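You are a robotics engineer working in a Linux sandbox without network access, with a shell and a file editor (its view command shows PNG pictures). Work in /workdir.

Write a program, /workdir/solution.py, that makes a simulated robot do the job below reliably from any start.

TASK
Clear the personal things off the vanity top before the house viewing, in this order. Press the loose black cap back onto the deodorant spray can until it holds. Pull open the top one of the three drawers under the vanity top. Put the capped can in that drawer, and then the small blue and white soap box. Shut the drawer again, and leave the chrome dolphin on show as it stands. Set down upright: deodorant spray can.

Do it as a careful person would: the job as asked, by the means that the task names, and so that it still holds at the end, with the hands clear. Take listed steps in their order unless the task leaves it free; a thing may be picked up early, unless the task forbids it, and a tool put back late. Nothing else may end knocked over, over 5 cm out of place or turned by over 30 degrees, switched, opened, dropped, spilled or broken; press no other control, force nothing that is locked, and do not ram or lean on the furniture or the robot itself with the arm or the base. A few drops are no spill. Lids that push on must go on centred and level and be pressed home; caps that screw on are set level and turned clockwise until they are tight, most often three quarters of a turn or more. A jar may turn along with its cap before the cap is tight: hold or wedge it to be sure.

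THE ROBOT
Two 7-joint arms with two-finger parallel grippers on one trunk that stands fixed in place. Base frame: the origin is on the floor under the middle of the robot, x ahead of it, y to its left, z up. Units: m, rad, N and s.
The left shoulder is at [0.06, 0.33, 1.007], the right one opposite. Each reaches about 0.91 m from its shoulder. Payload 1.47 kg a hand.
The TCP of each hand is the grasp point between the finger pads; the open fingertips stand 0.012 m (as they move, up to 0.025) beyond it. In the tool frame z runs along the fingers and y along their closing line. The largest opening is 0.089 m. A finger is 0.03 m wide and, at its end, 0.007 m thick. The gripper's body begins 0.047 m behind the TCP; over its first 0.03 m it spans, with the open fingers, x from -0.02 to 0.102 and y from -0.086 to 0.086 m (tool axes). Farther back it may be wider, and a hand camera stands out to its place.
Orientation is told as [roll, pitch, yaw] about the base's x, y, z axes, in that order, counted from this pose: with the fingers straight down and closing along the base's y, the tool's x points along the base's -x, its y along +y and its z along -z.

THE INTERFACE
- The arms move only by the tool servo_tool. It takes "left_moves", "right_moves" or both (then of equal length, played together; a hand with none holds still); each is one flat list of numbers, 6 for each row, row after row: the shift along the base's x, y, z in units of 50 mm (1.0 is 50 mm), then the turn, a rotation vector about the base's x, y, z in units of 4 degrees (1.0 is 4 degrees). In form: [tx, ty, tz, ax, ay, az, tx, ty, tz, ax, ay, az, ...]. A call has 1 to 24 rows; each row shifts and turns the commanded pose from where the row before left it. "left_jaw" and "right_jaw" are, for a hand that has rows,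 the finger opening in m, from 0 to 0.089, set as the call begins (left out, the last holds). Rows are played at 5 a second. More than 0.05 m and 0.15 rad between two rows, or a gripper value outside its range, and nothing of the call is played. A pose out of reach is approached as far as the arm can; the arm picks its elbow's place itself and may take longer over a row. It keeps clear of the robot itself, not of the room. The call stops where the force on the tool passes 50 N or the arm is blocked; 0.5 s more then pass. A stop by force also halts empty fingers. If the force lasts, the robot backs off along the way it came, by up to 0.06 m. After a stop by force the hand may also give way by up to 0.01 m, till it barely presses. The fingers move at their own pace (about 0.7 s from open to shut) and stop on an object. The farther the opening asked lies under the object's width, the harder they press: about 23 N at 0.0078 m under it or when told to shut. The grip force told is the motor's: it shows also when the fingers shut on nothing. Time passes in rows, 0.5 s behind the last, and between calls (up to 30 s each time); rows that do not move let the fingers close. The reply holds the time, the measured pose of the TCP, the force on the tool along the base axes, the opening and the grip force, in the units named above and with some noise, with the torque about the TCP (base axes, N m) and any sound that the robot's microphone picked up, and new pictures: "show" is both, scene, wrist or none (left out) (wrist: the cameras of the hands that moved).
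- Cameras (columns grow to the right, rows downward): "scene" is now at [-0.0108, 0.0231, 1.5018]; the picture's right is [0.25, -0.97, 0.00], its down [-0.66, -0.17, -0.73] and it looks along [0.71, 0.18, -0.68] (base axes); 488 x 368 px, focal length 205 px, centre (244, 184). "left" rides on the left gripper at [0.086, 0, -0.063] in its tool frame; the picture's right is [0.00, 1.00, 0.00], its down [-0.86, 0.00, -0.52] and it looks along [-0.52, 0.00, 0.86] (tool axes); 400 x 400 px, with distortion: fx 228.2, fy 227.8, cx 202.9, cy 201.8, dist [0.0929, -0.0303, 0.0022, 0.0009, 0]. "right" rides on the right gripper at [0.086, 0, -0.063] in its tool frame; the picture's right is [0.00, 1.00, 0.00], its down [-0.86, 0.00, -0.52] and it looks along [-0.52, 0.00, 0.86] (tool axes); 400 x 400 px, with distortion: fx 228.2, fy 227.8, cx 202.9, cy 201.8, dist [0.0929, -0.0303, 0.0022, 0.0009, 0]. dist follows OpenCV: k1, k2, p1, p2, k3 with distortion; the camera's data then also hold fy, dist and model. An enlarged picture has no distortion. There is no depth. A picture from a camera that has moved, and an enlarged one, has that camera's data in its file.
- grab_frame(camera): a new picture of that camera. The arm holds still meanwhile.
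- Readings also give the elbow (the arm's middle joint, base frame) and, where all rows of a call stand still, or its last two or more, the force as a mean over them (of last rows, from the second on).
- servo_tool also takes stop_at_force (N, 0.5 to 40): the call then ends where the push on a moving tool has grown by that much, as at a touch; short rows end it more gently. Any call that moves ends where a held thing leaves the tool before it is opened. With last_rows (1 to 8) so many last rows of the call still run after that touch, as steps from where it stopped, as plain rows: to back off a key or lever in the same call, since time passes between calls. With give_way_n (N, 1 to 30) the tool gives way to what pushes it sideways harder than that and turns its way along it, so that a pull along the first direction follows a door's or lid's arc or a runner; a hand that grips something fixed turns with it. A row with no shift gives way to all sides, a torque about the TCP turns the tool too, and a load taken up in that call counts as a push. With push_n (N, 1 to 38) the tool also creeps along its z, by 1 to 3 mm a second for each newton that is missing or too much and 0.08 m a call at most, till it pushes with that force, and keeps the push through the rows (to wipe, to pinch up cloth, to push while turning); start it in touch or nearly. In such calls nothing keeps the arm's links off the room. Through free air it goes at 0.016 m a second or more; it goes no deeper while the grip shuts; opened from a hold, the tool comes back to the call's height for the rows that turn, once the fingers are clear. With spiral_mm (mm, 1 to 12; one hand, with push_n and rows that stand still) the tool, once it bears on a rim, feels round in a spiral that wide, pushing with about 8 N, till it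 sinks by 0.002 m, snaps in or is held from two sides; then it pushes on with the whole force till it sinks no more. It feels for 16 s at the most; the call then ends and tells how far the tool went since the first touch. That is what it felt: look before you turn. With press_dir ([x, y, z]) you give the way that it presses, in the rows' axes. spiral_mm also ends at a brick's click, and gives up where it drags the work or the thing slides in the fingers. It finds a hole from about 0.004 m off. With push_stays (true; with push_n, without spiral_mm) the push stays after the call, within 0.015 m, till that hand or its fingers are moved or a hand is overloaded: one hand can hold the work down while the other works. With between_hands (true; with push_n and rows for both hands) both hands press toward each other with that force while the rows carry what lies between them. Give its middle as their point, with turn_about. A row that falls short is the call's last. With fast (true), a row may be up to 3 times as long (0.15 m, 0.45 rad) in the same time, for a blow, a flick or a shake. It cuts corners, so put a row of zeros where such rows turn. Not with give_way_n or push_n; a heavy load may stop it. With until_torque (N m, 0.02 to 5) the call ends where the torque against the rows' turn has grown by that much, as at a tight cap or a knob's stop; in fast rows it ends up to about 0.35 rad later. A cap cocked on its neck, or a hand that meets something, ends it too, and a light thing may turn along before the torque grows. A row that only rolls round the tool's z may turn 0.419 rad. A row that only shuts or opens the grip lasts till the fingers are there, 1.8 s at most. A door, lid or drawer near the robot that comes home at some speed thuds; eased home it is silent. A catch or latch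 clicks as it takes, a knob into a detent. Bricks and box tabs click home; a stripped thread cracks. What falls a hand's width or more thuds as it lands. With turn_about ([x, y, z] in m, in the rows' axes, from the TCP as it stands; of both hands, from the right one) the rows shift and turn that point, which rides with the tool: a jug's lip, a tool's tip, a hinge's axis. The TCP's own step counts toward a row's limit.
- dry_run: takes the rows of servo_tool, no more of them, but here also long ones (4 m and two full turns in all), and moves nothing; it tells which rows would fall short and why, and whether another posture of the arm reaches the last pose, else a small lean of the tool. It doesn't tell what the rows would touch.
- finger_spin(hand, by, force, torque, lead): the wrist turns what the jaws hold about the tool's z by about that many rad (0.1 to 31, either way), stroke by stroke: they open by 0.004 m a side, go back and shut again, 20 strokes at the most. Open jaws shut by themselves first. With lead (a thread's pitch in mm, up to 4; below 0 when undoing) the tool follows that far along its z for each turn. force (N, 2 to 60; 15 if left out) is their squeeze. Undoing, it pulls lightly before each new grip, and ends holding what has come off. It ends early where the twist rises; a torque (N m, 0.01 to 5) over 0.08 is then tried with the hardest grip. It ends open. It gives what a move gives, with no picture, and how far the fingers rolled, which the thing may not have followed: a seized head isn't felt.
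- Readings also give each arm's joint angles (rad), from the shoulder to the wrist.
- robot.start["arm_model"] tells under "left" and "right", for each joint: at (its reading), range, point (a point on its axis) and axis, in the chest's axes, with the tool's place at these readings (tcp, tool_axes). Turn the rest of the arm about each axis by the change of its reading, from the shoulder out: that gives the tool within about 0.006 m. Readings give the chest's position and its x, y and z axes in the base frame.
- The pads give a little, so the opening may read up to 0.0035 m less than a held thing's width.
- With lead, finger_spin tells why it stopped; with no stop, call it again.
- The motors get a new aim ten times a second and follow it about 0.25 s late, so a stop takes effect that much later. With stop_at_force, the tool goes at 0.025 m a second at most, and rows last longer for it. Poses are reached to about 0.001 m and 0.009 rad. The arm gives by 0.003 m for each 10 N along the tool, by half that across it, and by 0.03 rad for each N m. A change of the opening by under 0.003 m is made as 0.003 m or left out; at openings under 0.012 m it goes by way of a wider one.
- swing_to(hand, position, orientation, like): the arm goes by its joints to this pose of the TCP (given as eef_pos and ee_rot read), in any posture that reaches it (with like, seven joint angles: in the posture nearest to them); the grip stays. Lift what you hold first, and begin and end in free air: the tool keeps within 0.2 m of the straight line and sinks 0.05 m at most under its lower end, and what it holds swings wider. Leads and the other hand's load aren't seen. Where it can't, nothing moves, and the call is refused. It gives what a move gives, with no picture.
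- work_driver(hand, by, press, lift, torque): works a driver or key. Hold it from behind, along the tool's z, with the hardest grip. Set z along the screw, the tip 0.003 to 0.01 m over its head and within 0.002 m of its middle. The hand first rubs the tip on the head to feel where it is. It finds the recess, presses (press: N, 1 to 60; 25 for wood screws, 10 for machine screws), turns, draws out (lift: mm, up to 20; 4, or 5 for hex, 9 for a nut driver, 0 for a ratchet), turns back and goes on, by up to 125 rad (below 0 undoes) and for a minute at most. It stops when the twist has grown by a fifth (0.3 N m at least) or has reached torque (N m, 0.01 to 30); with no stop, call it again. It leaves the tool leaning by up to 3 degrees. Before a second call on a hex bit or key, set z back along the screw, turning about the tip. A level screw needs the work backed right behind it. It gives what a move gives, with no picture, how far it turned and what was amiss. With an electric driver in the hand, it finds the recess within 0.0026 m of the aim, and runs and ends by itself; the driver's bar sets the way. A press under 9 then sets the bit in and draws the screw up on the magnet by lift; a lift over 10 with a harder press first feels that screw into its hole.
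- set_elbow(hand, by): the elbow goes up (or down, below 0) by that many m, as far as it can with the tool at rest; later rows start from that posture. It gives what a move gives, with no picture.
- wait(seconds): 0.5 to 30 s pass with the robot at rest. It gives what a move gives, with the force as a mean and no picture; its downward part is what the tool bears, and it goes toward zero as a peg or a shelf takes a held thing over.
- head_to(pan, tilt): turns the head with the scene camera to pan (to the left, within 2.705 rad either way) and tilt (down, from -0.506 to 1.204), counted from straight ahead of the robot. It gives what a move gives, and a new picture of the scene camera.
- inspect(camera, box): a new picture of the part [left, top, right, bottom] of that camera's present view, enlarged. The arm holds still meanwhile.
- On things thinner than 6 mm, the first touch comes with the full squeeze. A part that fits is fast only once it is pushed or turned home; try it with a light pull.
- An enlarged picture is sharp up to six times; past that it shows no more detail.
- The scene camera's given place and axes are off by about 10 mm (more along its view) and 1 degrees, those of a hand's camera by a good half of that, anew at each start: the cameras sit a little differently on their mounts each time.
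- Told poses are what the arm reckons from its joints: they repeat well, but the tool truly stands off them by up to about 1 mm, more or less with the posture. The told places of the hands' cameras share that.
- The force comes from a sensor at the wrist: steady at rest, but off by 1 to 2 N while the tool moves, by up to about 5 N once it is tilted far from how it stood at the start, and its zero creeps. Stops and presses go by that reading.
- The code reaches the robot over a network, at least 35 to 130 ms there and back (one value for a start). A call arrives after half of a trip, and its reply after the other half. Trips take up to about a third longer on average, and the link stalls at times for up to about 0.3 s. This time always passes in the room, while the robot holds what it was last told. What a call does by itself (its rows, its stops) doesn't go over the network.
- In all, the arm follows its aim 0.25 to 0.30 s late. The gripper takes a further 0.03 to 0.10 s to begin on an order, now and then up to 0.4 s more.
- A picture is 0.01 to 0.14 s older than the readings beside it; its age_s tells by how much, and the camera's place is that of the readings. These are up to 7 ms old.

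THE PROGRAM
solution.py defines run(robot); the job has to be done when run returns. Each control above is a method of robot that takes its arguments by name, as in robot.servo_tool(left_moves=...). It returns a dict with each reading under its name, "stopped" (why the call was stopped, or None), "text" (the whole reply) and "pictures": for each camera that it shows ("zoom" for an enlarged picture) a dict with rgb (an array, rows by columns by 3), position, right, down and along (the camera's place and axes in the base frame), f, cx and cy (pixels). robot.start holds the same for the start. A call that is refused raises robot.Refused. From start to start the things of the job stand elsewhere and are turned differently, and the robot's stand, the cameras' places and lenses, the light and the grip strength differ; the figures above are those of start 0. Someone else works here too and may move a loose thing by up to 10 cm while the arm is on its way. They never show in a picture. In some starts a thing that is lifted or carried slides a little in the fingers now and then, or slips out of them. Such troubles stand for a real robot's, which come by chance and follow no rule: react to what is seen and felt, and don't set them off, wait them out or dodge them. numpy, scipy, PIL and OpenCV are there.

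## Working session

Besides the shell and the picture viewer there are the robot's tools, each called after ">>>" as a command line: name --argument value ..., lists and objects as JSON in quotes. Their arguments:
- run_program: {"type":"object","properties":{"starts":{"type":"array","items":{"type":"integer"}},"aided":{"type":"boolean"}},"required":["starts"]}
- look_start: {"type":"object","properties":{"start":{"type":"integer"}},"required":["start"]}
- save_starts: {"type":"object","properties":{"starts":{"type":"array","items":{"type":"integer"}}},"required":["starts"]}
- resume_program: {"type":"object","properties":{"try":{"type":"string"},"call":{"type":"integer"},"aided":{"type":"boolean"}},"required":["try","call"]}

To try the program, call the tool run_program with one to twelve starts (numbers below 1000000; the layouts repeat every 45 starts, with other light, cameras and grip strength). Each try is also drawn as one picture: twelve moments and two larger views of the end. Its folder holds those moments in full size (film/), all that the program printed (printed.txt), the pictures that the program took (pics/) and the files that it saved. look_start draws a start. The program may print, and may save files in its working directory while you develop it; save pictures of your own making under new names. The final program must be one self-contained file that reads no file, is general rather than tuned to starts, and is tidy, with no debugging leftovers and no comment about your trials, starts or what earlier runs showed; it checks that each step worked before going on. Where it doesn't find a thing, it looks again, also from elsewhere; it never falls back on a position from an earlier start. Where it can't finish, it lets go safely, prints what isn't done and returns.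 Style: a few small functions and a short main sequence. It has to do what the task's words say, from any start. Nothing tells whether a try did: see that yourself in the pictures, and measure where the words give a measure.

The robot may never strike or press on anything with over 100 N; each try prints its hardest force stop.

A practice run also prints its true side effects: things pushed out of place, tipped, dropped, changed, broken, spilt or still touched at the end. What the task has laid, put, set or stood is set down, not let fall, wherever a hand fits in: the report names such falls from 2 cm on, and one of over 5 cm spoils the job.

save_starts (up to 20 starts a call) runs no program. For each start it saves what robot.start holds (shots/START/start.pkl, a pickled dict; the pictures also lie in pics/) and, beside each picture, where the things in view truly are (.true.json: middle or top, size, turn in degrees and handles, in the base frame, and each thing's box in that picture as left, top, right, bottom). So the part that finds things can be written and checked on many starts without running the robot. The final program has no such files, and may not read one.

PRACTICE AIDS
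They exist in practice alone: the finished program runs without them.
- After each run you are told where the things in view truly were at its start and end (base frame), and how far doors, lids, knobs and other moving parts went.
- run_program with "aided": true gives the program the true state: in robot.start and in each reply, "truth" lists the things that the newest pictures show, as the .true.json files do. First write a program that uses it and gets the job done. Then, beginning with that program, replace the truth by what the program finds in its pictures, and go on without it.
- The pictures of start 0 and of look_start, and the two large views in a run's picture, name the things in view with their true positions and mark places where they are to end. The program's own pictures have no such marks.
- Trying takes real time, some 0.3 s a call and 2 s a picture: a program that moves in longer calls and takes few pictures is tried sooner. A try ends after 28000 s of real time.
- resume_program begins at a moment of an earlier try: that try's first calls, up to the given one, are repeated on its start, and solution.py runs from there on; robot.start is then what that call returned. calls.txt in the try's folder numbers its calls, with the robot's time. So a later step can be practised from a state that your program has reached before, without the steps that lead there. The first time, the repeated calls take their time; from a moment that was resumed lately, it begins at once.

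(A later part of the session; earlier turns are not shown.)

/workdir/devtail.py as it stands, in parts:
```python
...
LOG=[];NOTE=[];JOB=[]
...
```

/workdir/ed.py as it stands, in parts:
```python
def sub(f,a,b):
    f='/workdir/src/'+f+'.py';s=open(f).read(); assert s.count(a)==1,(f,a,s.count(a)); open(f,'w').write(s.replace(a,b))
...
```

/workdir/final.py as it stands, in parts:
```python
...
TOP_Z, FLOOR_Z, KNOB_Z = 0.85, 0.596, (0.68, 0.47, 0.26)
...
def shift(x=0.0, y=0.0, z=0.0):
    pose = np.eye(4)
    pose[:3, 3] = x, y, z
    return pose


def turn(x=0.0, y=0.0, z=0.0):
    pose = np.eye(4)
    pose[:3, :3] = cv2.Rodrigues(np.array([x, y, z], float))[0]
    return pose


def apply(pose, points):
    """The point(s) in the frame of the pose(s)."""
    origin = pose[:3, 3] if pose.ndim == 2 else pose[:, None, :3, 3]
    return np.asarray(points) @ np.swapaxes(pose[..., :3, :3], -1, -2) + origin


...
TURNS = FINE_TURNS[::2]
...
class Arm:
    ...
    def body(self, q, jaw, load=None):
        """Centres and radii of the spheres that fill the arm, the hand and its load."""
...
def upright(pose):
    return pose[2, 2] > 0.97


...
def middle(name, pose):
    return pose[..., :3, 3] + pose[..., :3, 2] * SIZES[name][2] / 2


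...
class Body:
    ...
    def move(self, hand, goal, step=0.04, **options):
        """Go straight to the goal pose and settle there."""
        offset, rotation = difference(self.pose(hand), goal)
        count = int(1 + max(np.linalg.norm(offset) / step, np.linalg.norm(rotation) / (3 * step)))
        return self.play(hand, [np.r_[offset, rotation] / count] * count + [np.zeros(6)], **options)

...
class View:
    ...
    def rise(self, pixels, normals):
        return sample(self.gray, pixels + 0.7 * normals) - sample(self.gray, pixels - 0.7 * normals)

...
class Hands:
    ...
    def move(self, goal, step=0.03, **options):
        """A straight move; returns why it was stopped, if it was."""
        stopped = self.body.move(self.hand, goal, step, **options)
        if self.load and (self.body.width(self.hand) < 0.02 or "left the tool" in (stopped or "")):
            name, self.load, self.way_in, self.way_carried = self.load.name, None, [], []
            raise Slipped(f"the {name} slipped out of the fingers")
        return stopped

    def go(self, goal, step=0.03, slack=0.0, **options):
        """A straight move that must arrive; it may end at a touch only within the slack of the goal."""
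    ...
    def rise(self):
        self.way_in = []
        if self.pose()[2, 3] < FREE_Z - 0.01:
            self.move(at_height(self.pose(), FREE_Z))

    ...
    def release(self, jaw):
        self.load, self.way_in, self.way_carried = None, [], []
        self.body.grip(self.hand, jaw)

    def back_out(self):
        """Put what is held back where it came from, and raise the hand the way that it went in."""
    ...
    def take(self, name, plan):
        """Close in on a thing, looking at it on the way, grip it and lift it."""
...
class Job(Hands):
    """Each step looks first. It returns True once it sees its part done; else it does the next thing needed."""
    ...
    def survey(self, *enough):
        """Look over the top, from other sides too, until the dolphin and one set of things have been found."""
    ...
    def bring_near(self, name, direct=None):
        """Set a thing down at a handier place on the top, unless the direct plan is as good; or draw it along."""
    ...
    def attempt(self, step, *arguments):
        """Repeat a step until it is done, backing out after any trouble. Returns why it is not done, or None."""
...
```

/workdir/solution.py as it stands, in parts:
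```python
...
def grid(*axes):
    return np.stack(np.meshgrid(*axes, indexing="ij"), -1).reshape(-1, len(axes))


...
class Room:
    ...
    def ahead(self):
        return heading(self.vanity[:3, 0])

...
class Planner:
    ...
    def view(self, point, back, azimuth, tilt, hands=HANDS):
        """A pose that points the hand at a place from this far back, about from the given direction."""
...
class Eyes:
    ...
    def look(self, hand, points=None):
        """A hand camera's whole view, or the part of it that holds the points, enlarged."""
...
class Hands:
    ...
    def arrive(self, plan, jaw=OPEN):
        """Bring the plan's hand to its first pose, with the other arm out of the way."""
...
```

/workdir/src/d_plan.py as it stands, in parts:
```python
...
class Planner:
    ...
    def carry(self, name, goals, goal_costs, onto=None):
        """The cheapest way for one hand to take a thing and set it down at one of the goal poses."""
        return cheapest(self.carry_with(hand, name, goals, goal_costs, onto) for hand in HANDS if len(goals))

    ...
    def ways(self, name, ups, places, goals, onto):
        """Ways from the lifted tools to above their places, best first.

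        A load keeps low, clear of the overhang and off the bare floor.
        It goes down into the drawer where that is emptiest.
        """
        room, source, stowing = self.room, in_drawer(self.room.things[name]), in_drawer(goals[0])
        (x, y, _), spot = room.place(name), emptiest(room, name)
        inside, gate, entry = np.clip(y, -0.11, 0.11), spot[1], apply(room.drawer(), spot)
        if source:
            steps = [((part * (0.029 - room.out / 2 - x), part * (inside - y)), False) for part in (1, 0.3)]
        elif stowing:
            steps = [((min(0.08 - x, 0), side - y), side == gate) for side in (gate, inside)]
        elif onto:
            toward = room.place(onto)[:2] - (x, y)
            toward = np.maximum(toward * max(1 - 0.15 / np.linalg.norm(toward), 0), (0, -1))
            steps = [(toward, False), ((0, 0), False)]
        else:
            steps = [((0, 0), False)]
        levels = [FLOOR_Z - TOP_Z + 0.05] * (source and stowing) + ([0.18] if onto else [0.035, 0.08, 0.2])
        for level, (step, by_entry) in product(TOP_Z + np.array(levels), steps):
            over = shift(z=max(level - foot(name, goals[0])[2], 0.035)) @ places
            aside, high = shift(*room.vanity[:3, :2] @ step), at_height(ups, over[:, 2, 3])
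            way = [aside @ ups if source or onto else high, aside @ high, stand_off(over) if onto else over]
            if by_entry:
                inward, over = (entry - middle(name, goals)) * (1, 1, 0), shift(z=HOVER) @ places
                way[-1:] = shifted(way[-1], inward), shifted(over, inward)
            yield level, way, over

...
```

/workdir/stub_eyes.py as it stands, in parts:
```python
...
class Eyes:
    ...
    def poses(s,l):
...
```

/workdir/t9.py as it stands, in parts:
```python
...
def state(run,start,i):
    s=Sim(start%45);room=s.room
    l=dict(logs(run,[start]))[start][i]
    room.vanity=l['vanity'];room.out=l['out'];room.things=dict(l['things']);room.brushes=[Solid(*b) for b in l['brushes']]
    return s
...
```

View /workdir/v/a.png

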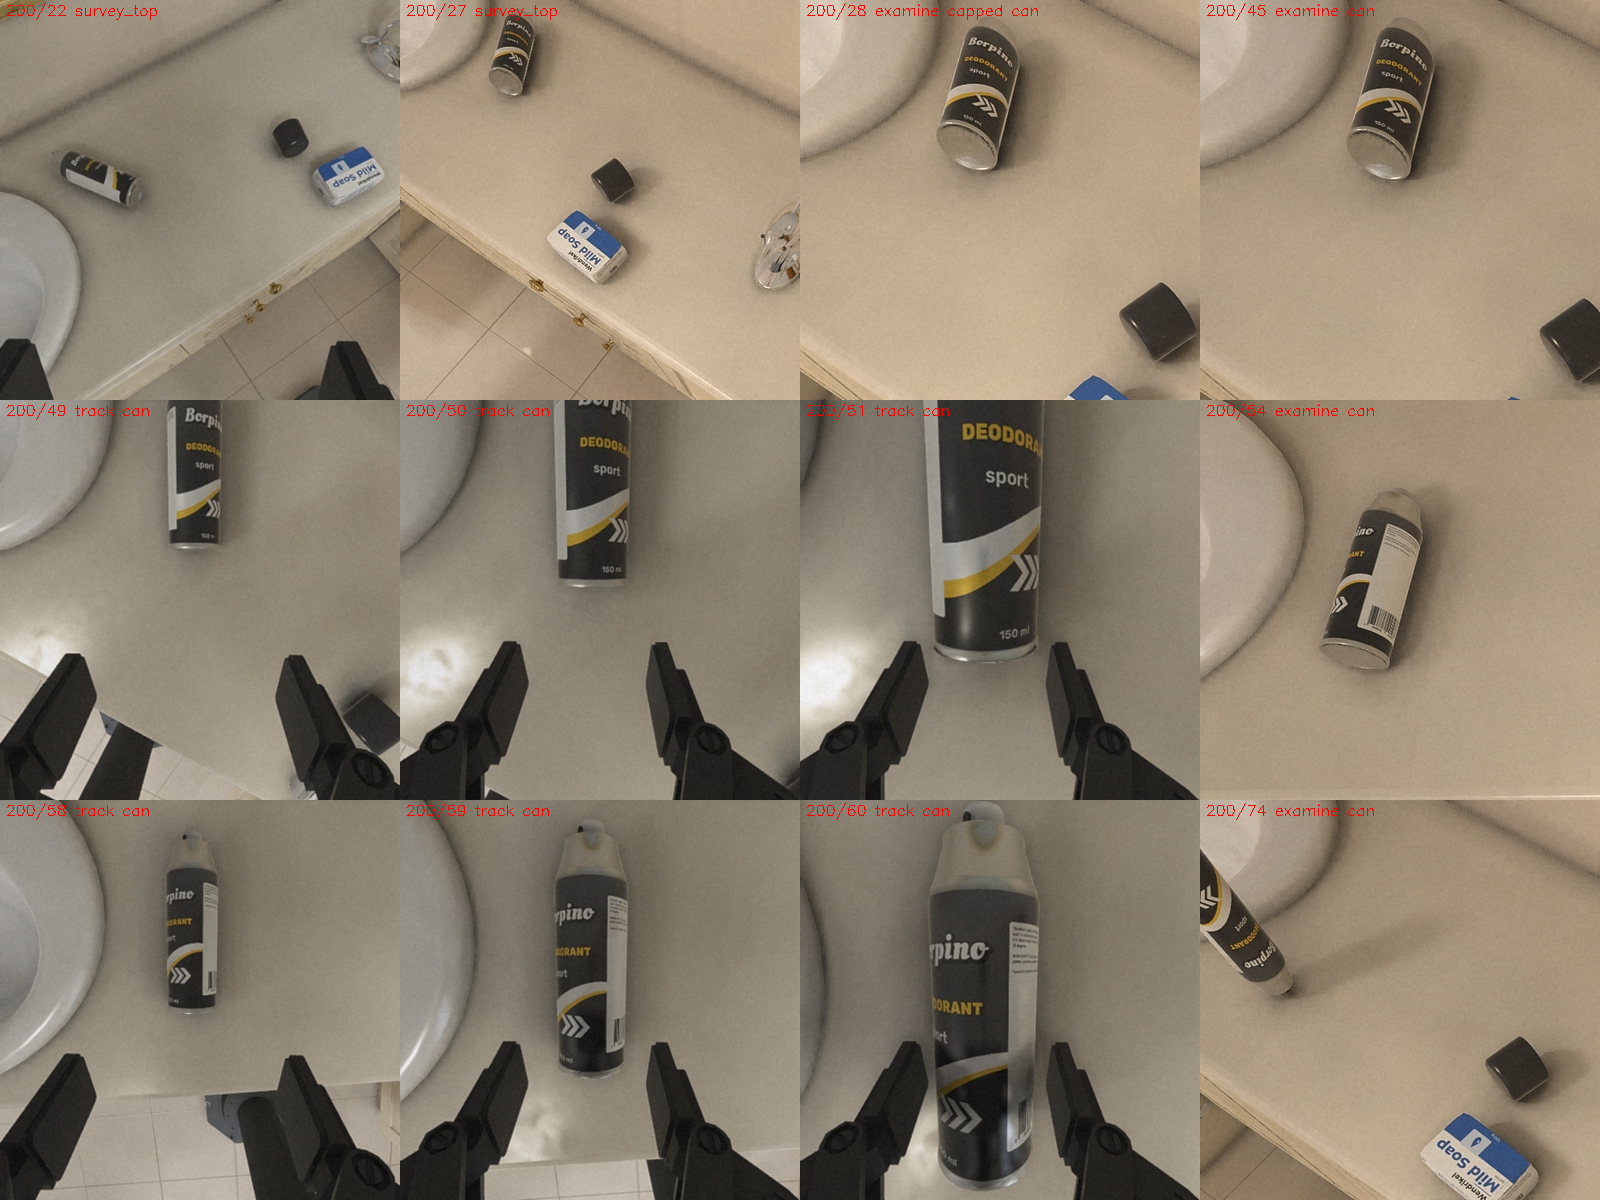

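```bash
cd /workdir; export OMP_NUM_THREADS=1 OPENBLAS_NUM_THREADS=1; cp -r src src_old8; cat tjob.py; cat build.sh; sed -n 260,300p src/d_plan.py
```

```text
import sys,time,types
from dev import *
from truthroom import *
def desc(p,k='pick'):
    if p is None: return 'NONE'
    return f"{p.hand[0]} c{p.cost:.1f} t{lean(p.poses[k]):+.1f}"
def brush(x,y,a=0): return [solid(shift(x,y)@turn(z=a),((u,v),(-w,w),(FLOOR_Z,FLOOR_Z+min(1.2*w,.025)))) for u,v,w in((-.09,-.03,.011),(-.03,.03,.014),(.03,.09,.022))]
class Sim(Job):
    def __init__(s,k):
        S,T=load(k);room=s.room=Room();d=T['vanity top drawer'];s.out=f'{k:2d}'
        room.vanity=shift(*d['handles'][0][:2])@turn(z=heading(-np.array(d['axis'])))
        room.things['cap']=room.vanity@shift(.148,-.21,TOP_Z)
        room.things['can']=shift(*T['deodorant can']['centre'][:2],TOP_Z)
        room.things['soap box']=shift(*T['soap box']['centre'][:2],TOP_Z)@turn(z=np.radians(T['soap box']['yaw']))
        D=json.load(open('dolphins.json')) if os.path.exists('dolphins.json') else {}
        room.things['dolphin']=room.vanity@shift(*D.get(str(k),(.243,-.45)),TOP_Z)
        room.brushes=brush(.204,-.042)+brush(.293,-.126)
        s.body=types.SimpleNamespace(arms={h:Arm(S,h) for h in HANDS},robot=types.SimpleNamespace(Refused=KeyError),heard='');s.plan=Planner(s.body.arms,room)
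        s.eyes=types.SimpleNamespace(examine=lambda *a:0,measure_drawer=lambda *a:0);s.hand='right';s.pose=lambda:np.eye(4)
    def survey(s,*a):pass
    look_closer=look_in_drawer=look_at_drawers=rise=back_out=arrive=release=move=survey
    def where(s,n,p): return str(foot(n,np.linalg.inv(s.room.drawer() if in_drawer(p) else s.room.vanity)@p).round(3).tolist()).replace(' ','')
    def take(s,n,p):
        if not p: s.out+=' | take NONE';raise Failed('x')
        s.out+=f' | {n} '+desc(p)+' E'*(len(p.poses['way'])>3)+f" L{foot(n,p.poses['way'][1]@np.linalg.inv(p.poses['place'])@p.poses['goal'])[2]-TOP_Z:.2f} "
    def set_on(s,*a):pass
    def press(s,*a): s.body.heard='snap'
    def bring(s,n,p):
        s.take(n,p);s.room.things[n]=g=p.poses['goal'];s.out+=f"{lean(p.poses['place']):+.1f} {'IN' if in_drawer(g) else 'top'}{'-lying' if lying(g) else ''}"+s.where(n,g)
    def bear_on(s,n,p,f):
        if not p: s.out+=' | drag NONE';raise Failed('x')
        pose=s.room.things[n];o=(p.poses['end']-p.poses['touch'])[:3,3]
        if rolling(n,pose): a=unit(pose[:3,2]*(1,1,0));o=o-(o-o@a*a)/2
        s.room.things[n]=shift(*o)@pose;s.out+=' | drag '+desc(p,'touch')+s.where(n,pose)+'>'+s.where(n,s.room.things[n])
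    def slide_drawer(s,tr):
        room=s.room;p=s.plan.slide(tr)
        if not p: s.out+=' slide NONE';raise Failed('x')
        room.slide_to(room.out-room.pulled(p.poses['end'],p.poses['grip']));s.out+=f" {p.hand[0]}{'K' if p.poses['grip'][2,3]<.7 else 'R'}{room.out:.2f}"
    def do(s,*steps):
        for st in steps:
            for _ in range(8):
                try:
                    if getattr(s,st[0])(*st[1:]): break
                except Failed as e: s.out+=' FAIL '+str(e);return False
            else: s.out+=' LOOP';return False
        return True
ALL=[('cap_can',),('open_drawer',),('stow','capped can'),('stow','capped can','soap box'),('shut_drawer',)]
if __name__=='__main__':
  for k in [int(a) for a in sys.argv[1:]] or range(45):
    t=time.time();s=Sim(k);s.do(*ALL);print(s.out,f'{time.time()-t:.0f}s',flush=True)
#!/bin/sh
# build.sh [dev]: concatenate the parts into solution.py
cd /workdir
python - "$1" <<'P'
import sys
parts='a_base b_arm c_room d_plan e_body f_see f_find f_eyes g_job'.split()
s='\n\n\n'.join(open(f'src/{p}.py').read().strip('\n') for p in parts)+'\n'
open('final.py','w').write(s)
open('solution.py','w').write(s+(open('devtail.py').read() if sys.argv[1] else ''))
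P
        short = (np.abs(slides) < 0.09) & (np.abs(rolls) < 0.025) & ~here
        return np.dstack([slides, rolls * np.where(slides, 1.2, 2)])[short] @ axes, 5 * costs[short]

    def drag(self, name, offsets, offset_costs):
        """The cheapest way to lay a fingertip on top of a thing and draw it along by one of the offsets."""
        pose = self.room.things[name]
        for place, way in self.drags:
            if np.linalg.norm(place - middle(name, pose)) < 0.008:
                offset_costs = offset_costs + 100 * np.maximum(unit(offsets) @ way, 0) ** 4
        touches = fingertip_poses(name, pose, offsets[np.argmin(offset_costs)])
        return cheapest(self.drag_with(hand, name, touches, offsets, offset_costs) for hand in HANDS)

    def drag_with(self, hand, name, touches, offsets, offset_costs):
        pose, backs = self.room.things[name], shift(z=0.03) @ touches @ shift(z=-0.08)
        q, high, costs = self.approach(hand, touches, backs, 0.0, (name,))
        a, b = np.divmod(np.argsort(costs[:, None] + offset_costs, None)[:600], len(offsets))
        ends = touches[a]
        ends[:, :3, 3] += offsets[b]
        leaves = shift(z=0.03) @ ends @ shift(z=-0.08 * in_drawer(pose))
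        loads = np.array([load_spheres(name, np.linalg.inv(pose) @ touch) for touch in touches[a]])
        q, costs = self.trace(hand, q[a], costs[a], [ends], 0.0, None if rolling(name, pose) else loads, (name,))
        _, costs = self.trace(hand, q, costs, [leaves, at_height(leaves, FREE_Z)], 0.0, skip=(name,))
        k = np.argmin(costs + offset_costs[b])
        return Plan(costs[k] + offset_costs[b[k]], hand, high[a[k]],
                    dict(back=backs[a[k]], touch=touches[a[k]], end=ends[k], leave=leaves[k]))

    def slide(self, target):
        """The grip, on the knob or on the rim of its front, that takes the drawer nearest to the target."""
        knob = [turn(x=roll) @ aim((-0.004, 0, 0), np.pi, tilt)
                for roll in np.arange(-1.2, 1.3, 0.2) for tilt in (-0.6, -0.75, -0.95)]
        rim = [aim((0.031, y, 0.088), azimuth, tilt) for y in (-0.1, -0.05, 0, 0.05, 0.1)
               for azimuth in (np.pi / 2, -np.pi / 2) for tilt in (-0.4, 0, 0.4)]
        return cheapest(self.slide_with(hand, np.array(holds), aside, target)
                        for hand in HANDS for holds, aside in ((knob, -0.012), (rim, 0.0)))

    def slide_with(self, hand, holds, aside, target):
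        room, was = self.room, self.room.out
        away = shift(aside) @ holds @ shift(z=-0.045)
        grip, back = room.knob() @ holds, room.knob() @ away
        q, high, costs = self.approach(hand, grip, back, 0.06)
        stages = []
```

```bash
cd /workdir; export OMP_NUM_THREADS=1 OPENBLAS_NUM_THREADS=1; python - <<'E'
from ed import *
sub('d_plan','([0.18] if onto','([0.195] if onto') if False else None
E
cat ed.py; sed -i 's/(\[0.18\] if onto/([0.195] if onto/' src/d_plan.py; grep -n "0.195\] if onto" src/d_plan.py; (python tjob.py $(seq 0 22) > /tmp/j1.txt 2>&1 &) ; python tjob.py $(seq 23 44) > /tmp/j2.txt 2>&1; sleep 45; cat /tmp/j1.txt /tmp/j2.txt | cut -c1-330
```

```text
def sub(f,a,b):
    f='/workdir/src/'+f+'.py';s=open(f).read(); assert s.count(a)==1,(f,a,s.count(a)); open(f,'w').write(s.replace(a,b))
def between(f,a,b,new):
    f='/workdir/src/'+f+'.py';s=open(f).read(); i=s.index(a); j=s.index(b,i) if b else len(s); open(f,'w').write(s[:i]+new+s[j:])
197:        levels = [FLOOR_Z - TOP_Z + 0.05] * (source and stowing) + ([0.195] if onto else [0.035, 0.08, 0.2])
Still running in the background as job /tmp/bash_jobs.1000/3e7d0f0fb42b (pid 9717).
```

```bash
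cd /workdir; cat > x5.py <<'E'
def _run(robot):
    J=Job(robot);n='can';room=J.room;rng=np.random.default_rng(int(abs(robot.start['left_eef_pos'][0])*1e4)+SEED)
    J.attempt(J.find_drawers);V=np.linalg.inv(room.vanity)
    def true_can():
        for l in LOG[::-1]:
            for t in l['truth'] or []:
                if t['name']=='deodorant can': return t
    def ready():
        J.survey(('can','cap'));t=true_can();p=room.things[n]
        print(f" [{J.body.state['t']:.0f} #{len(LOG)-1} at {apply(V,t['centre'])[:2].round(2)} tilt {t['tilt']} err {np.linalg.norm(middle(n,p)-t['centre'])*1e3:.0f}]",end='')
        if upright(p): return True
        J.bring_near(n)
    for trial in range(COUNT):
        if J.attempt(ready): print('NOT DONE');return
        try:
            plan=J.plan.carry(n,room.vanity@shift(.2,rng.uniform(-.05,.15),TOP_Z)@TURNS,np.zeros(24));J.take(n,plan)
            P=shift(z=.04)@plan.poses['place'];J.go(P);f=P[:3,3];a=rng.uniform(0,6.3)
            J.move(shift(*f)@turn(.4*np.cos(a),.4*np.sin(a))@shift(*-f)@P);J.release(.085);J.rise();print(f'\ndrop {trial} t {J.body.state["t"]:.0f}',end='')
        except Failed as e: J.back_out();print('\nreal trouble',end='')
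    print('NOT DONE' if J.attempt(ready) else 'done')
E
```

```text
(no output)
```

```bash
cd /workdir; sleep 20; cat /tmp/j1.txt /tmp/j2.txt | sed 's/capped can/CC/g; s/soap box/S/g' | cut -c1-300
```

```text
 0 | cap r c1.2 t+0.9 L0.19  rK0.28 | CC r c2.3 t+0.7 E L0.03 +0.7 IN[0.12,-0.105,0.596] | drag l c0.6 t+0.8[0.219,0.076,0.85]>[0.06,0.18,0.85] | S l c1.3 t-0.0 E L0.04 -0.0 IN[0.18,0.075,0.596] rK0.00 25s
 1 | can l c1.6 t+0.5 L0.03 +0.5 top[0.07,0.18,0.85] | cap l c4.6 t+0.9 L0.19  rK0.28 | CC l c2.0 t+0.5 E L0.03 +0.5 IN[0.12,-0.105,0.596] | S l c1.4 t+0.5 E L0.03 +0.5 IN[0.16,0.075,0.596] rK0.00 21s
 2 | cap r c2.0 t+0.7 L0.19  lK0.24 lR0.28 | CC r c2.0 t+0.5 E L0.03 +0.5 IN[0.12,-0.105,0.596] | drag l c0.6 t+0.8[0.293,0.01,0.85]>[0.06,0.18,0.85] | S l c1.3 t-0.0 E L0.04 -0.0 IN[0.2,0.075,0.596] lR0.12 rK0.00 33s
 3 | cap r c1.4 t-0.3 L0.19  lK0.24 lR0.28 | CC r c2.0 t+0.5 E L0.03 +0.5 IN[0.12,-0.105,0.596] | drag l c0.6 t+1.1[0.325,0.02,0.85]>[0.06,-0.3,0.85] | S r c1.3 t+0.2 E L0.03 +0.2 IN[0.16,0.075,0.596] lR0.12 rK0.00 35s
 4 | cap l c0.9 t+0.7 L0.20  rK0.18 lR0.28 | CC l c2.3 t+0.5 E L0.03 +0.5 IN[0.12,-0.105,0.596] | S r c1.3 t+0.2 E L0.04 +0.2 IN[0.18,0.075,0.596] lR0.12 rK0.00 25s
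 5 | cap r c1.2 t-0.3 L0.19  rK0.18 lR0.28 | CC l c2.0 t+0.5 E L0.03 +0.5 IN[0.12,-0.105,0.596] | S l c1.3 t-0.0 E L0.04 -0.0 IN[0.18,0.075,0.596] lR0.12 rK0.00 29s
 6 | cap l c1.0 t+0.9 L0.19  lK0.24 lR0.28 | CC l c2.1 t+0.7 E L0.03 +0.7 IN[0.12,-0.105,0.596] | S l c1.6 t+0.2 E L0.03 +0.2 IN[0.18,0.045,0.596] lR0.12 rK0.00 19s
 7 | cap l c1.3 t+0.7 L0.20  lK0.24 lR0.28 | CC l c2.1 t+0.7 E L0.03 +0.7 IN[0.12,-0.105,0.596] | S r c3.6 t+0.7 E L0.04 +0.7 IN[0.2,0.045,0.596] lR0.12 rK0.00 13s
 8 | cap l c2.9 t+1.1 L0.19  lK0.28 | CC r c2.6 t+0.9 E L0.03 +0.9 IN[0.14,-0.105,0.596] | S l c1.5 t+0.2 E L0.04 +0.2 IN[0.16,0.075,0.596] lK0.00 12s
 9 | cap r c2.5 t+0.2 L0.19  rK0.18 lR0.28 | CC r c2.0 t+0.5 E L0.03 +0.5 IN[0.12,-0.105,0.596] | S l c1.5 t+0.2 E L0.03 +0.2 IN[0.18,0.045,0.596] lR0.12 rK0.00 27s
10 | cap l c0.9 t+0.7 L0.19  rK0.18 lR0.28 | CC l c2.2 t+0.7 E L0.03 +0.7 IN[0.12,-0.105,0.596] | S r c1.3 t+0.2 E L0.04 +0.2 IN[0.18,0.075,0.596] lR0.12 rK0.00 31s
11 | cap r c1.7 t+0.7 L0.19  lK0.24 lR0.28 | CC r c2.2 t+0.5 E L0.04 +0.5 IN[0.12,-0.105,0.596] | drag r c0.6 t+1.1[0.24,0.032,0.85]>[0.06,0.18,0.85] | S l c1.3 t-0.0 E L0.04 -0.0 IN[0.18,0.075,0.596] lR0.12 rK0.00 29s
12 | cap l c0.8 t+0.7 L0.20  rK0.18 lR0.28 | CC l c2.2 t+0.7 E L0.03 +0.7 IN[0.12,-0.105,0.596] | S l c1.6 t+0.5 E L0.04 +0.5 IN[0.18,0.075,0.596] lR0.12 rK0.00 18s
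13 | cap r c5.4 t+1.1 L0.19  lK0.28 | CC l c2.0 t+0.5 E L0.03 +0.5 IN[0.12,-0.105,0.596] | S l c1.3 t-0.0 E L0.04 -0.0 IN[0.16,0.075,0.596] lK0.00 28s
14 | cap r c0.9 t+0.2 L0.19  rK0.20 | CC r c3.5 t+1.1 E L0.03 +1.1 IN[0.14,-0.105,0.596] | S r c1.6 t+0.2 L0.03 +0.2 top[0.06,0.06,0.85] | S r c7.5 t-0.0 E L0.07 -0.0 IN[0.14,0.075,0.626] lK-0.00 23s
15 | cap r c2.5 t+0.7 L0.19  rK0.18 lR0.28 | CC r c2.0 t+0.5 E L0.03 +0.5 IN[0.12,-0.105,0.596] | S l c1.9 t+0.5 E L0.04 +0.5 IN[0.18,0.075,0.596] lR0.12 rK0.00 23s
16 | cap l c0.9 t+0.9 L0.20  lK0.24 lR0.28 | CC l c2.4 t+0.7 E L0.03 +0.7 IN[0.12,-0.105,0.596] | S l c1.4 t+0.5 E L0.04 +0.5 IN[0.16,0.075,0.596] lR0.12 rK0.00 13s
17 | cap r c1.2 t-0.3 L0.19  rK0.18 lR0.28 | CC r c2.0 t+0.5 E L0.03 +0.5 IN[0.12,-0.105,0.596] | S l c1.8 t+0.9 L0.04 +0.9 top[0.06,-0.3,0.85] | S r c1.4 t+0.2 E L0.04 +0.2 IN[0.16,0.075,0.596] lR0.12 rK0.00 40s
18 | cap r c0.9 t+0.7 L0.19  lK0.24 lR0.28 | CC r c2.1 t+0.5 E L0.03 +0.5 IN[0.12,-0.105,0.596] | S l c1.5 t+0.5 E L0.03 +0.5 IN[0.18,0.075,0.596] lR0.12 rK0.00 17s
19 | cap r c1.4 t-0.3 L0.19  rK0.18 lR0.28 | CC l c2.1 t+0.5 E L0.03 +0.5 IN[0.12,-0.105,0.596] | S l c1.3 t-0.0 E L0.04 -0.0 IN[0.18,0.075,0.596] lR0.12 rK0.00 39s
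20 | cap l c1.0 t+0.7 L0.19  rK0.18 rR0.28 | CC l c2.0 t+0.5 E L0.04 +0.5 IN[0.12,-0.105,0.596] | S r c1.3 t-0.0 E L0.04 -0.0 IN[0.18,0.075,0.596] lR0.12 rK0.00 34s
21 | cap r c3.1 t+0.9 L0.19  lK0.24 lR0.28 | CC l c2.0 t+0.5 E L0.03 +0.5 IN[0.12,-0.105,0.596] | S l c1.9 t+0.5 E L0.04 +0.5 IN[0.16,0.075,0.596] lR0.12 rK0.00 22s
22 | cap r c1.5 t+1.1 L0.19  rK0.18 lR0.28 | CC r c3.0 t+0.9 E L0.04 +0.9 IN[0.16,-0.105,0.596] | drag r c0.6 t+1.1[0.354,0.035,0.85]>[0.06,0.18,0.85] | S l c1.3 t-0.0 E L0.03 -0.0 IN[0.2,0.075,0.596] lR0.12 rK0.00 27s
23 | cap l c0.9 t+0.9 L0.19  lK0.24 lR0.28 | CC l c2.2 t+0.7 E L0.03 +0.7 IN[0.12,-0.105,0.596] | S l c1.4 t+0.5 E L0.04 +0.5 IN[0.16,0.075,0.596] lR0.12 rK0.00 19s
24 | cap r c1.9 t-0.3 L0.20  rK0.18 lR0.28 | CC r c2.1 t+0.5 E L0.03 +0.5 IN[0.12,-0.105,0.596] | S r c1.4 t+0.2 E L0.04 +0.2 IN[0.18,0.075,0.596] lR0.12 rK0.00 32s
25 | cap r c2.3 t-0.3 L0.19  lK0.24 lR0.28 | CC l c2.0 t+0.5 E L0.03 +0.5 IN[0.12,-0.105,0.596] | drag l c0.6 t+1.0[0.306,0.059,0.85]>[0.06,-0.3,0.85] | S r c1.3 t-0.0 L0.04 -0.0 IN[0.16,0.075,0.596] lR0.12 rK0.00 37s
26 | cap r c1.7 t+0.9 L0.20  lK0.24 lR0.28 | CC l c2.0 t+0.5 E L0.03 +0.5 IN[0.12,-0.105,0.596] | drag l c0.6 t+0.8[0.306,0.113,0.85]>[0.06,0.18,0.85] | S l c1.3 t-0.0 E L0.04 -0.0 IN[0.18,0.075,0.596] lR0.12 rK0.00 36s
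27 | cap r c2.5 t+0.7 L0.19  rK0.28 | CC r c2.0 t+0.7 E L0.03 +0.7 IN[0.12,-0.105,0.596] | drag l c0.6 t+0.8[0.259,0.047,0.85]>[0.06,0.18,0.85] | S l c1.3 t-0.0 E L0.04 -0.0 IN[0.18,0.075,0.596] rK0.00 27s
28 | cap r c0.9 t+0.2 L0.19  lK0.15 | CC r c8.6 t-0.3 E L0.03 -0.3 IN[0.1,0.135,0.596] | S r c1.7 t+0.2 L0.04 +0.2 top[0.06,0.06,0.85] FAIL the hand does not fit into the drawer with the S 18s
29 | cap r c5.1 t+1.1 L0.19  lK0.24 lR0.28 | CC r c2.1 t+0.5 E L0.03 +0.5 IN[0.12,-0.105,0.596] | S r c1.4 t+0.2 E L0.04 +0.2 IN[0.16,0.075,0.596] lR0.12 rK0.00 27s
30 | cap r c1.0 t+0.9 L0.19  lK0.14 rR0.28 | CC r c2.0 t+0.5 E L0.03 +0.5 IN[0.12,-0.105,0.596] | S r c2.7 t+0.7 E L0.04 +0.7 IN[0.2,0.045,0.596] rR0.12 rK-0.00 20s
31 | cap r c1.3 t-0.3 L0.19  rK0.18 lR0.28 | CC l c2.0 t+0.5 E L0.03 +0.5 IN[0.12,-0.105,0.596] | S l c2.0 t+0.9 L0.04 +0.9 top[0.06,-0.3,0.85] | S r c1.4 t+0.2 E L0.03 +0.2 IN[0.18,0.075,0.596] lR0.12 rK0.00 34s
32 | cap l c2.3 t+0.7 L0.20  rK0.18 lR0.28 | CC l c2.0 t+0.5 E L0.04 +0.5 IN[0.12,-0.105,0.596] | S r c1.4 t+0.2 E L0.03 +0.2 IN[0.18,0.075,0.596] lR0.12 rK0.00 26s
33 | cap r c3.4 t+1.1 L0.19  lK0.24 lR0.28 | CC l c2.0 t+0.5 E L0.03 +0.5 IN[0.12,-0.105,0.596] | S r c1.8 t+0.9 L0.04 +0.9 top[0.06,0.18,0.85] | S l c1.3 t-0.0 E L0.03 -0.0 IN[0.18,0.075,0.596] lR0.12 rK0.00 37s
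34 | cap r c2.5 t+0.9 L0.19  rK0.28 | CC r c2.2 t+0.7 E L0.03 +0.7 IN[0.12,-0.105,0.596] | S r c3.1 t+1.1 L0.04 +1.1 top[0.06,0.18,0.85] | S l c1.3 t-0.0 E L0.03 -0.0 IN[0.18,0.075,0.596] rK0.00 25s
35 | cap r c1.7 t+0.9 L0.19  lK0.24 lR0.28 | CC l c2.0 t+0.5 E L0.03 +0.5 IN[0.12,-0.105,0.596] | drag r c0.6 t+0.8[0.24,0.02,0.85]>[0.06,-0.3,0.85] | S r c1.4 t+0.2 E L0.04 +0.2 IN[0.16,0.075,0.596] lR0.12 rK0.00 37s
36 | cap r c1.2 t+0.9 L0.19  lK0.24 lR0.28 | CC l c2.0 t+0.5 E L0.04 +0.5 IN[0.12,-0.105,0.596] | S l c1.3 t-0.0 E L0.04 -0.0 IN[0.18,0.075,0.596] lR0.12 rK0.00 26s
37 | cap r c1.8 t+0.9 L0.19  rK0.28 | CC r c2.1 t+0.7 E L0.03 +0.7 IN[0.12,-0.105,0.596] | S r c2.3 t+1.1 L0.04 +1.1 top[0.06,0.18,0.85] | S l c1.3 t-0.0 E L0.04 -0.0 IN[0.2,0.075,0.596] rK0.00 25s
38 | cap r c3.2 t+0.7 L0.19  lK0.24 lR0.28 | CC r c2.1 t+0.5 E L0.03 +0.5 IN[0.12,-0.105,0.596] | S l c1.3 t-0.0 E L0.04 -0.0 IN[0.18,0.075,0.596] lR0.12 rK0.00 35s
39 | cap r c0.9 t+0.7 L0.19  rK0.18 lR0.28 | CC r c2.1 t+0.5 E L0.03 +0.5 IN[0.12,-0.105,0.596] | S l c1.4 t-0.0 E L0.04 -0.0 IN[0.16,0.075,0.596] lR0.12 rK0.00 22s
40 | cap r c3.6 t+0.7 L0.19  rK0.28 | CC r c2.0 t+0.5 E L0.03 +0.5 IN[0.12,-0.105,0.596] | drag r c0.6 t+1.0[0.216,0.082,0.85]>[0.06,-0.3,0.85] | S r c1.5 t+0.2 E L0.03 +0.2 IN[0.16,0.075,0.596] rK0.00 29s
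41 | cap r c1.8 t+0.9 L0.19  lK0.24 lR0.28 | CC l c2.0 t+0.5 E L0.03 +0.5 IN[0.12,-0.105,0.596] | S l c1.4 t+0.5 E L0.04 +0.5 IN[0.18,0.075,0.596] lR0.12 rK0.00 28s
42 | cap l c0.9 t+0.7 L0.19  lK0.28 | CC l c2.5 t+0.7 E L0.04 +0.7 IN[0.12,-0.105,0.596] | S l c1.4 t+0.2 E L0.04 +0.2 IN[0.18,0.075,0.596] lK0.00 17s
43 | cap l c2.3 t+0.9 L0.19  rK0.28 | CC l c2.0 t+0.5 E L0.04 +0.5 IN[0.12,-0.105,0.596] | S l c1.7 t+0.5 E L0.03 +0.5 IN[0.16,0.075,0.596] rK0.00 16s
44 | cap r c0.9 t+0.2 L0.19  rK0.26 | CC r c2.7 t+0.7 E L0.03 +0.7 IN[0.14,-0.105,0.596] | S r c1.6 t-0.0 E L0.04 -0.0 IN[0.14,0.075,0.596] rK0.00 13s
```

```bash
cd /workdir; export OMP_NUM_THREADS=1 OPENBLAS_NUM_THREADS=1; ./build.sh dev; cat resume_tail.py >> solution.py; python - <<'E'
s=open('/workdir/solution.py').read()
s+='''
def _run(robot):
    J=Job(robot);n='can';room=J.room;rng=np.random.default_rng(int(abs(robot.start['left_eef_pos'][0])*1e4)+1)
    J.attempt(J.find_drawers);V=np.linalg.inv(room.vanity)
    J.survey(('can','cap'))
    try:
        plan=J.plan.carry(n,room.vanity@shift(.2,rng.uniform(-.02,.15),TOP_Z)@TURNS,np.zeros(24));J.take(n,plan)
        P=shift(z=.04)@plan.poses['place'];J.go(P);f=P[:3,3];a=rng.uniform(0,6.3)
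        J.move(shift(*f)@turn(.45*np.cos(a),.45*np.sin(a))@shift(*-f)@P);J.release(.085);J.rise()
    except Exception as e: J.back_out();print('real trouble',e)
    for k, (y, swerve) in enumerate(((-0.13, 0.0), (0.0, -0.6), (-0.25, 0.6))):
        J.arrive(J.plan.view(apply(room.vanity, (0.25, y, 0.92)), 0.5, room.ahead() + swerve, 0.85))
        for ys in (-0.58, -0.08), (-0.18, 0.29):
            J.eyes.look(J.hand, apply(room.vanity, grid((0, 0.42), ys, (TOP_Z, TOP_Z + 0.04))))
        t=[t for t in LOG[-1]['truth'] if t['name']=='deodorant can']
        if t: c=np.array(t[0]['centre']);J.eyes.look(J.hand,c+grid(*[(-1,1)]*3)*.092);T=t[0]
    print(apply(V,c).round(2),T['tilt'],T['yaw'])
    for a in(-.8,0,.8):
        p=J.plan.view(c,.3,room.ahead()+a,.7)
        if p: J.arrive(p);J.eyes.look(J.hand,c+grid(*[(-1,1)]*3)*.092)
'''
open('/workdir/solution.py','w').write(s)
E
```

```text
(no output)
```

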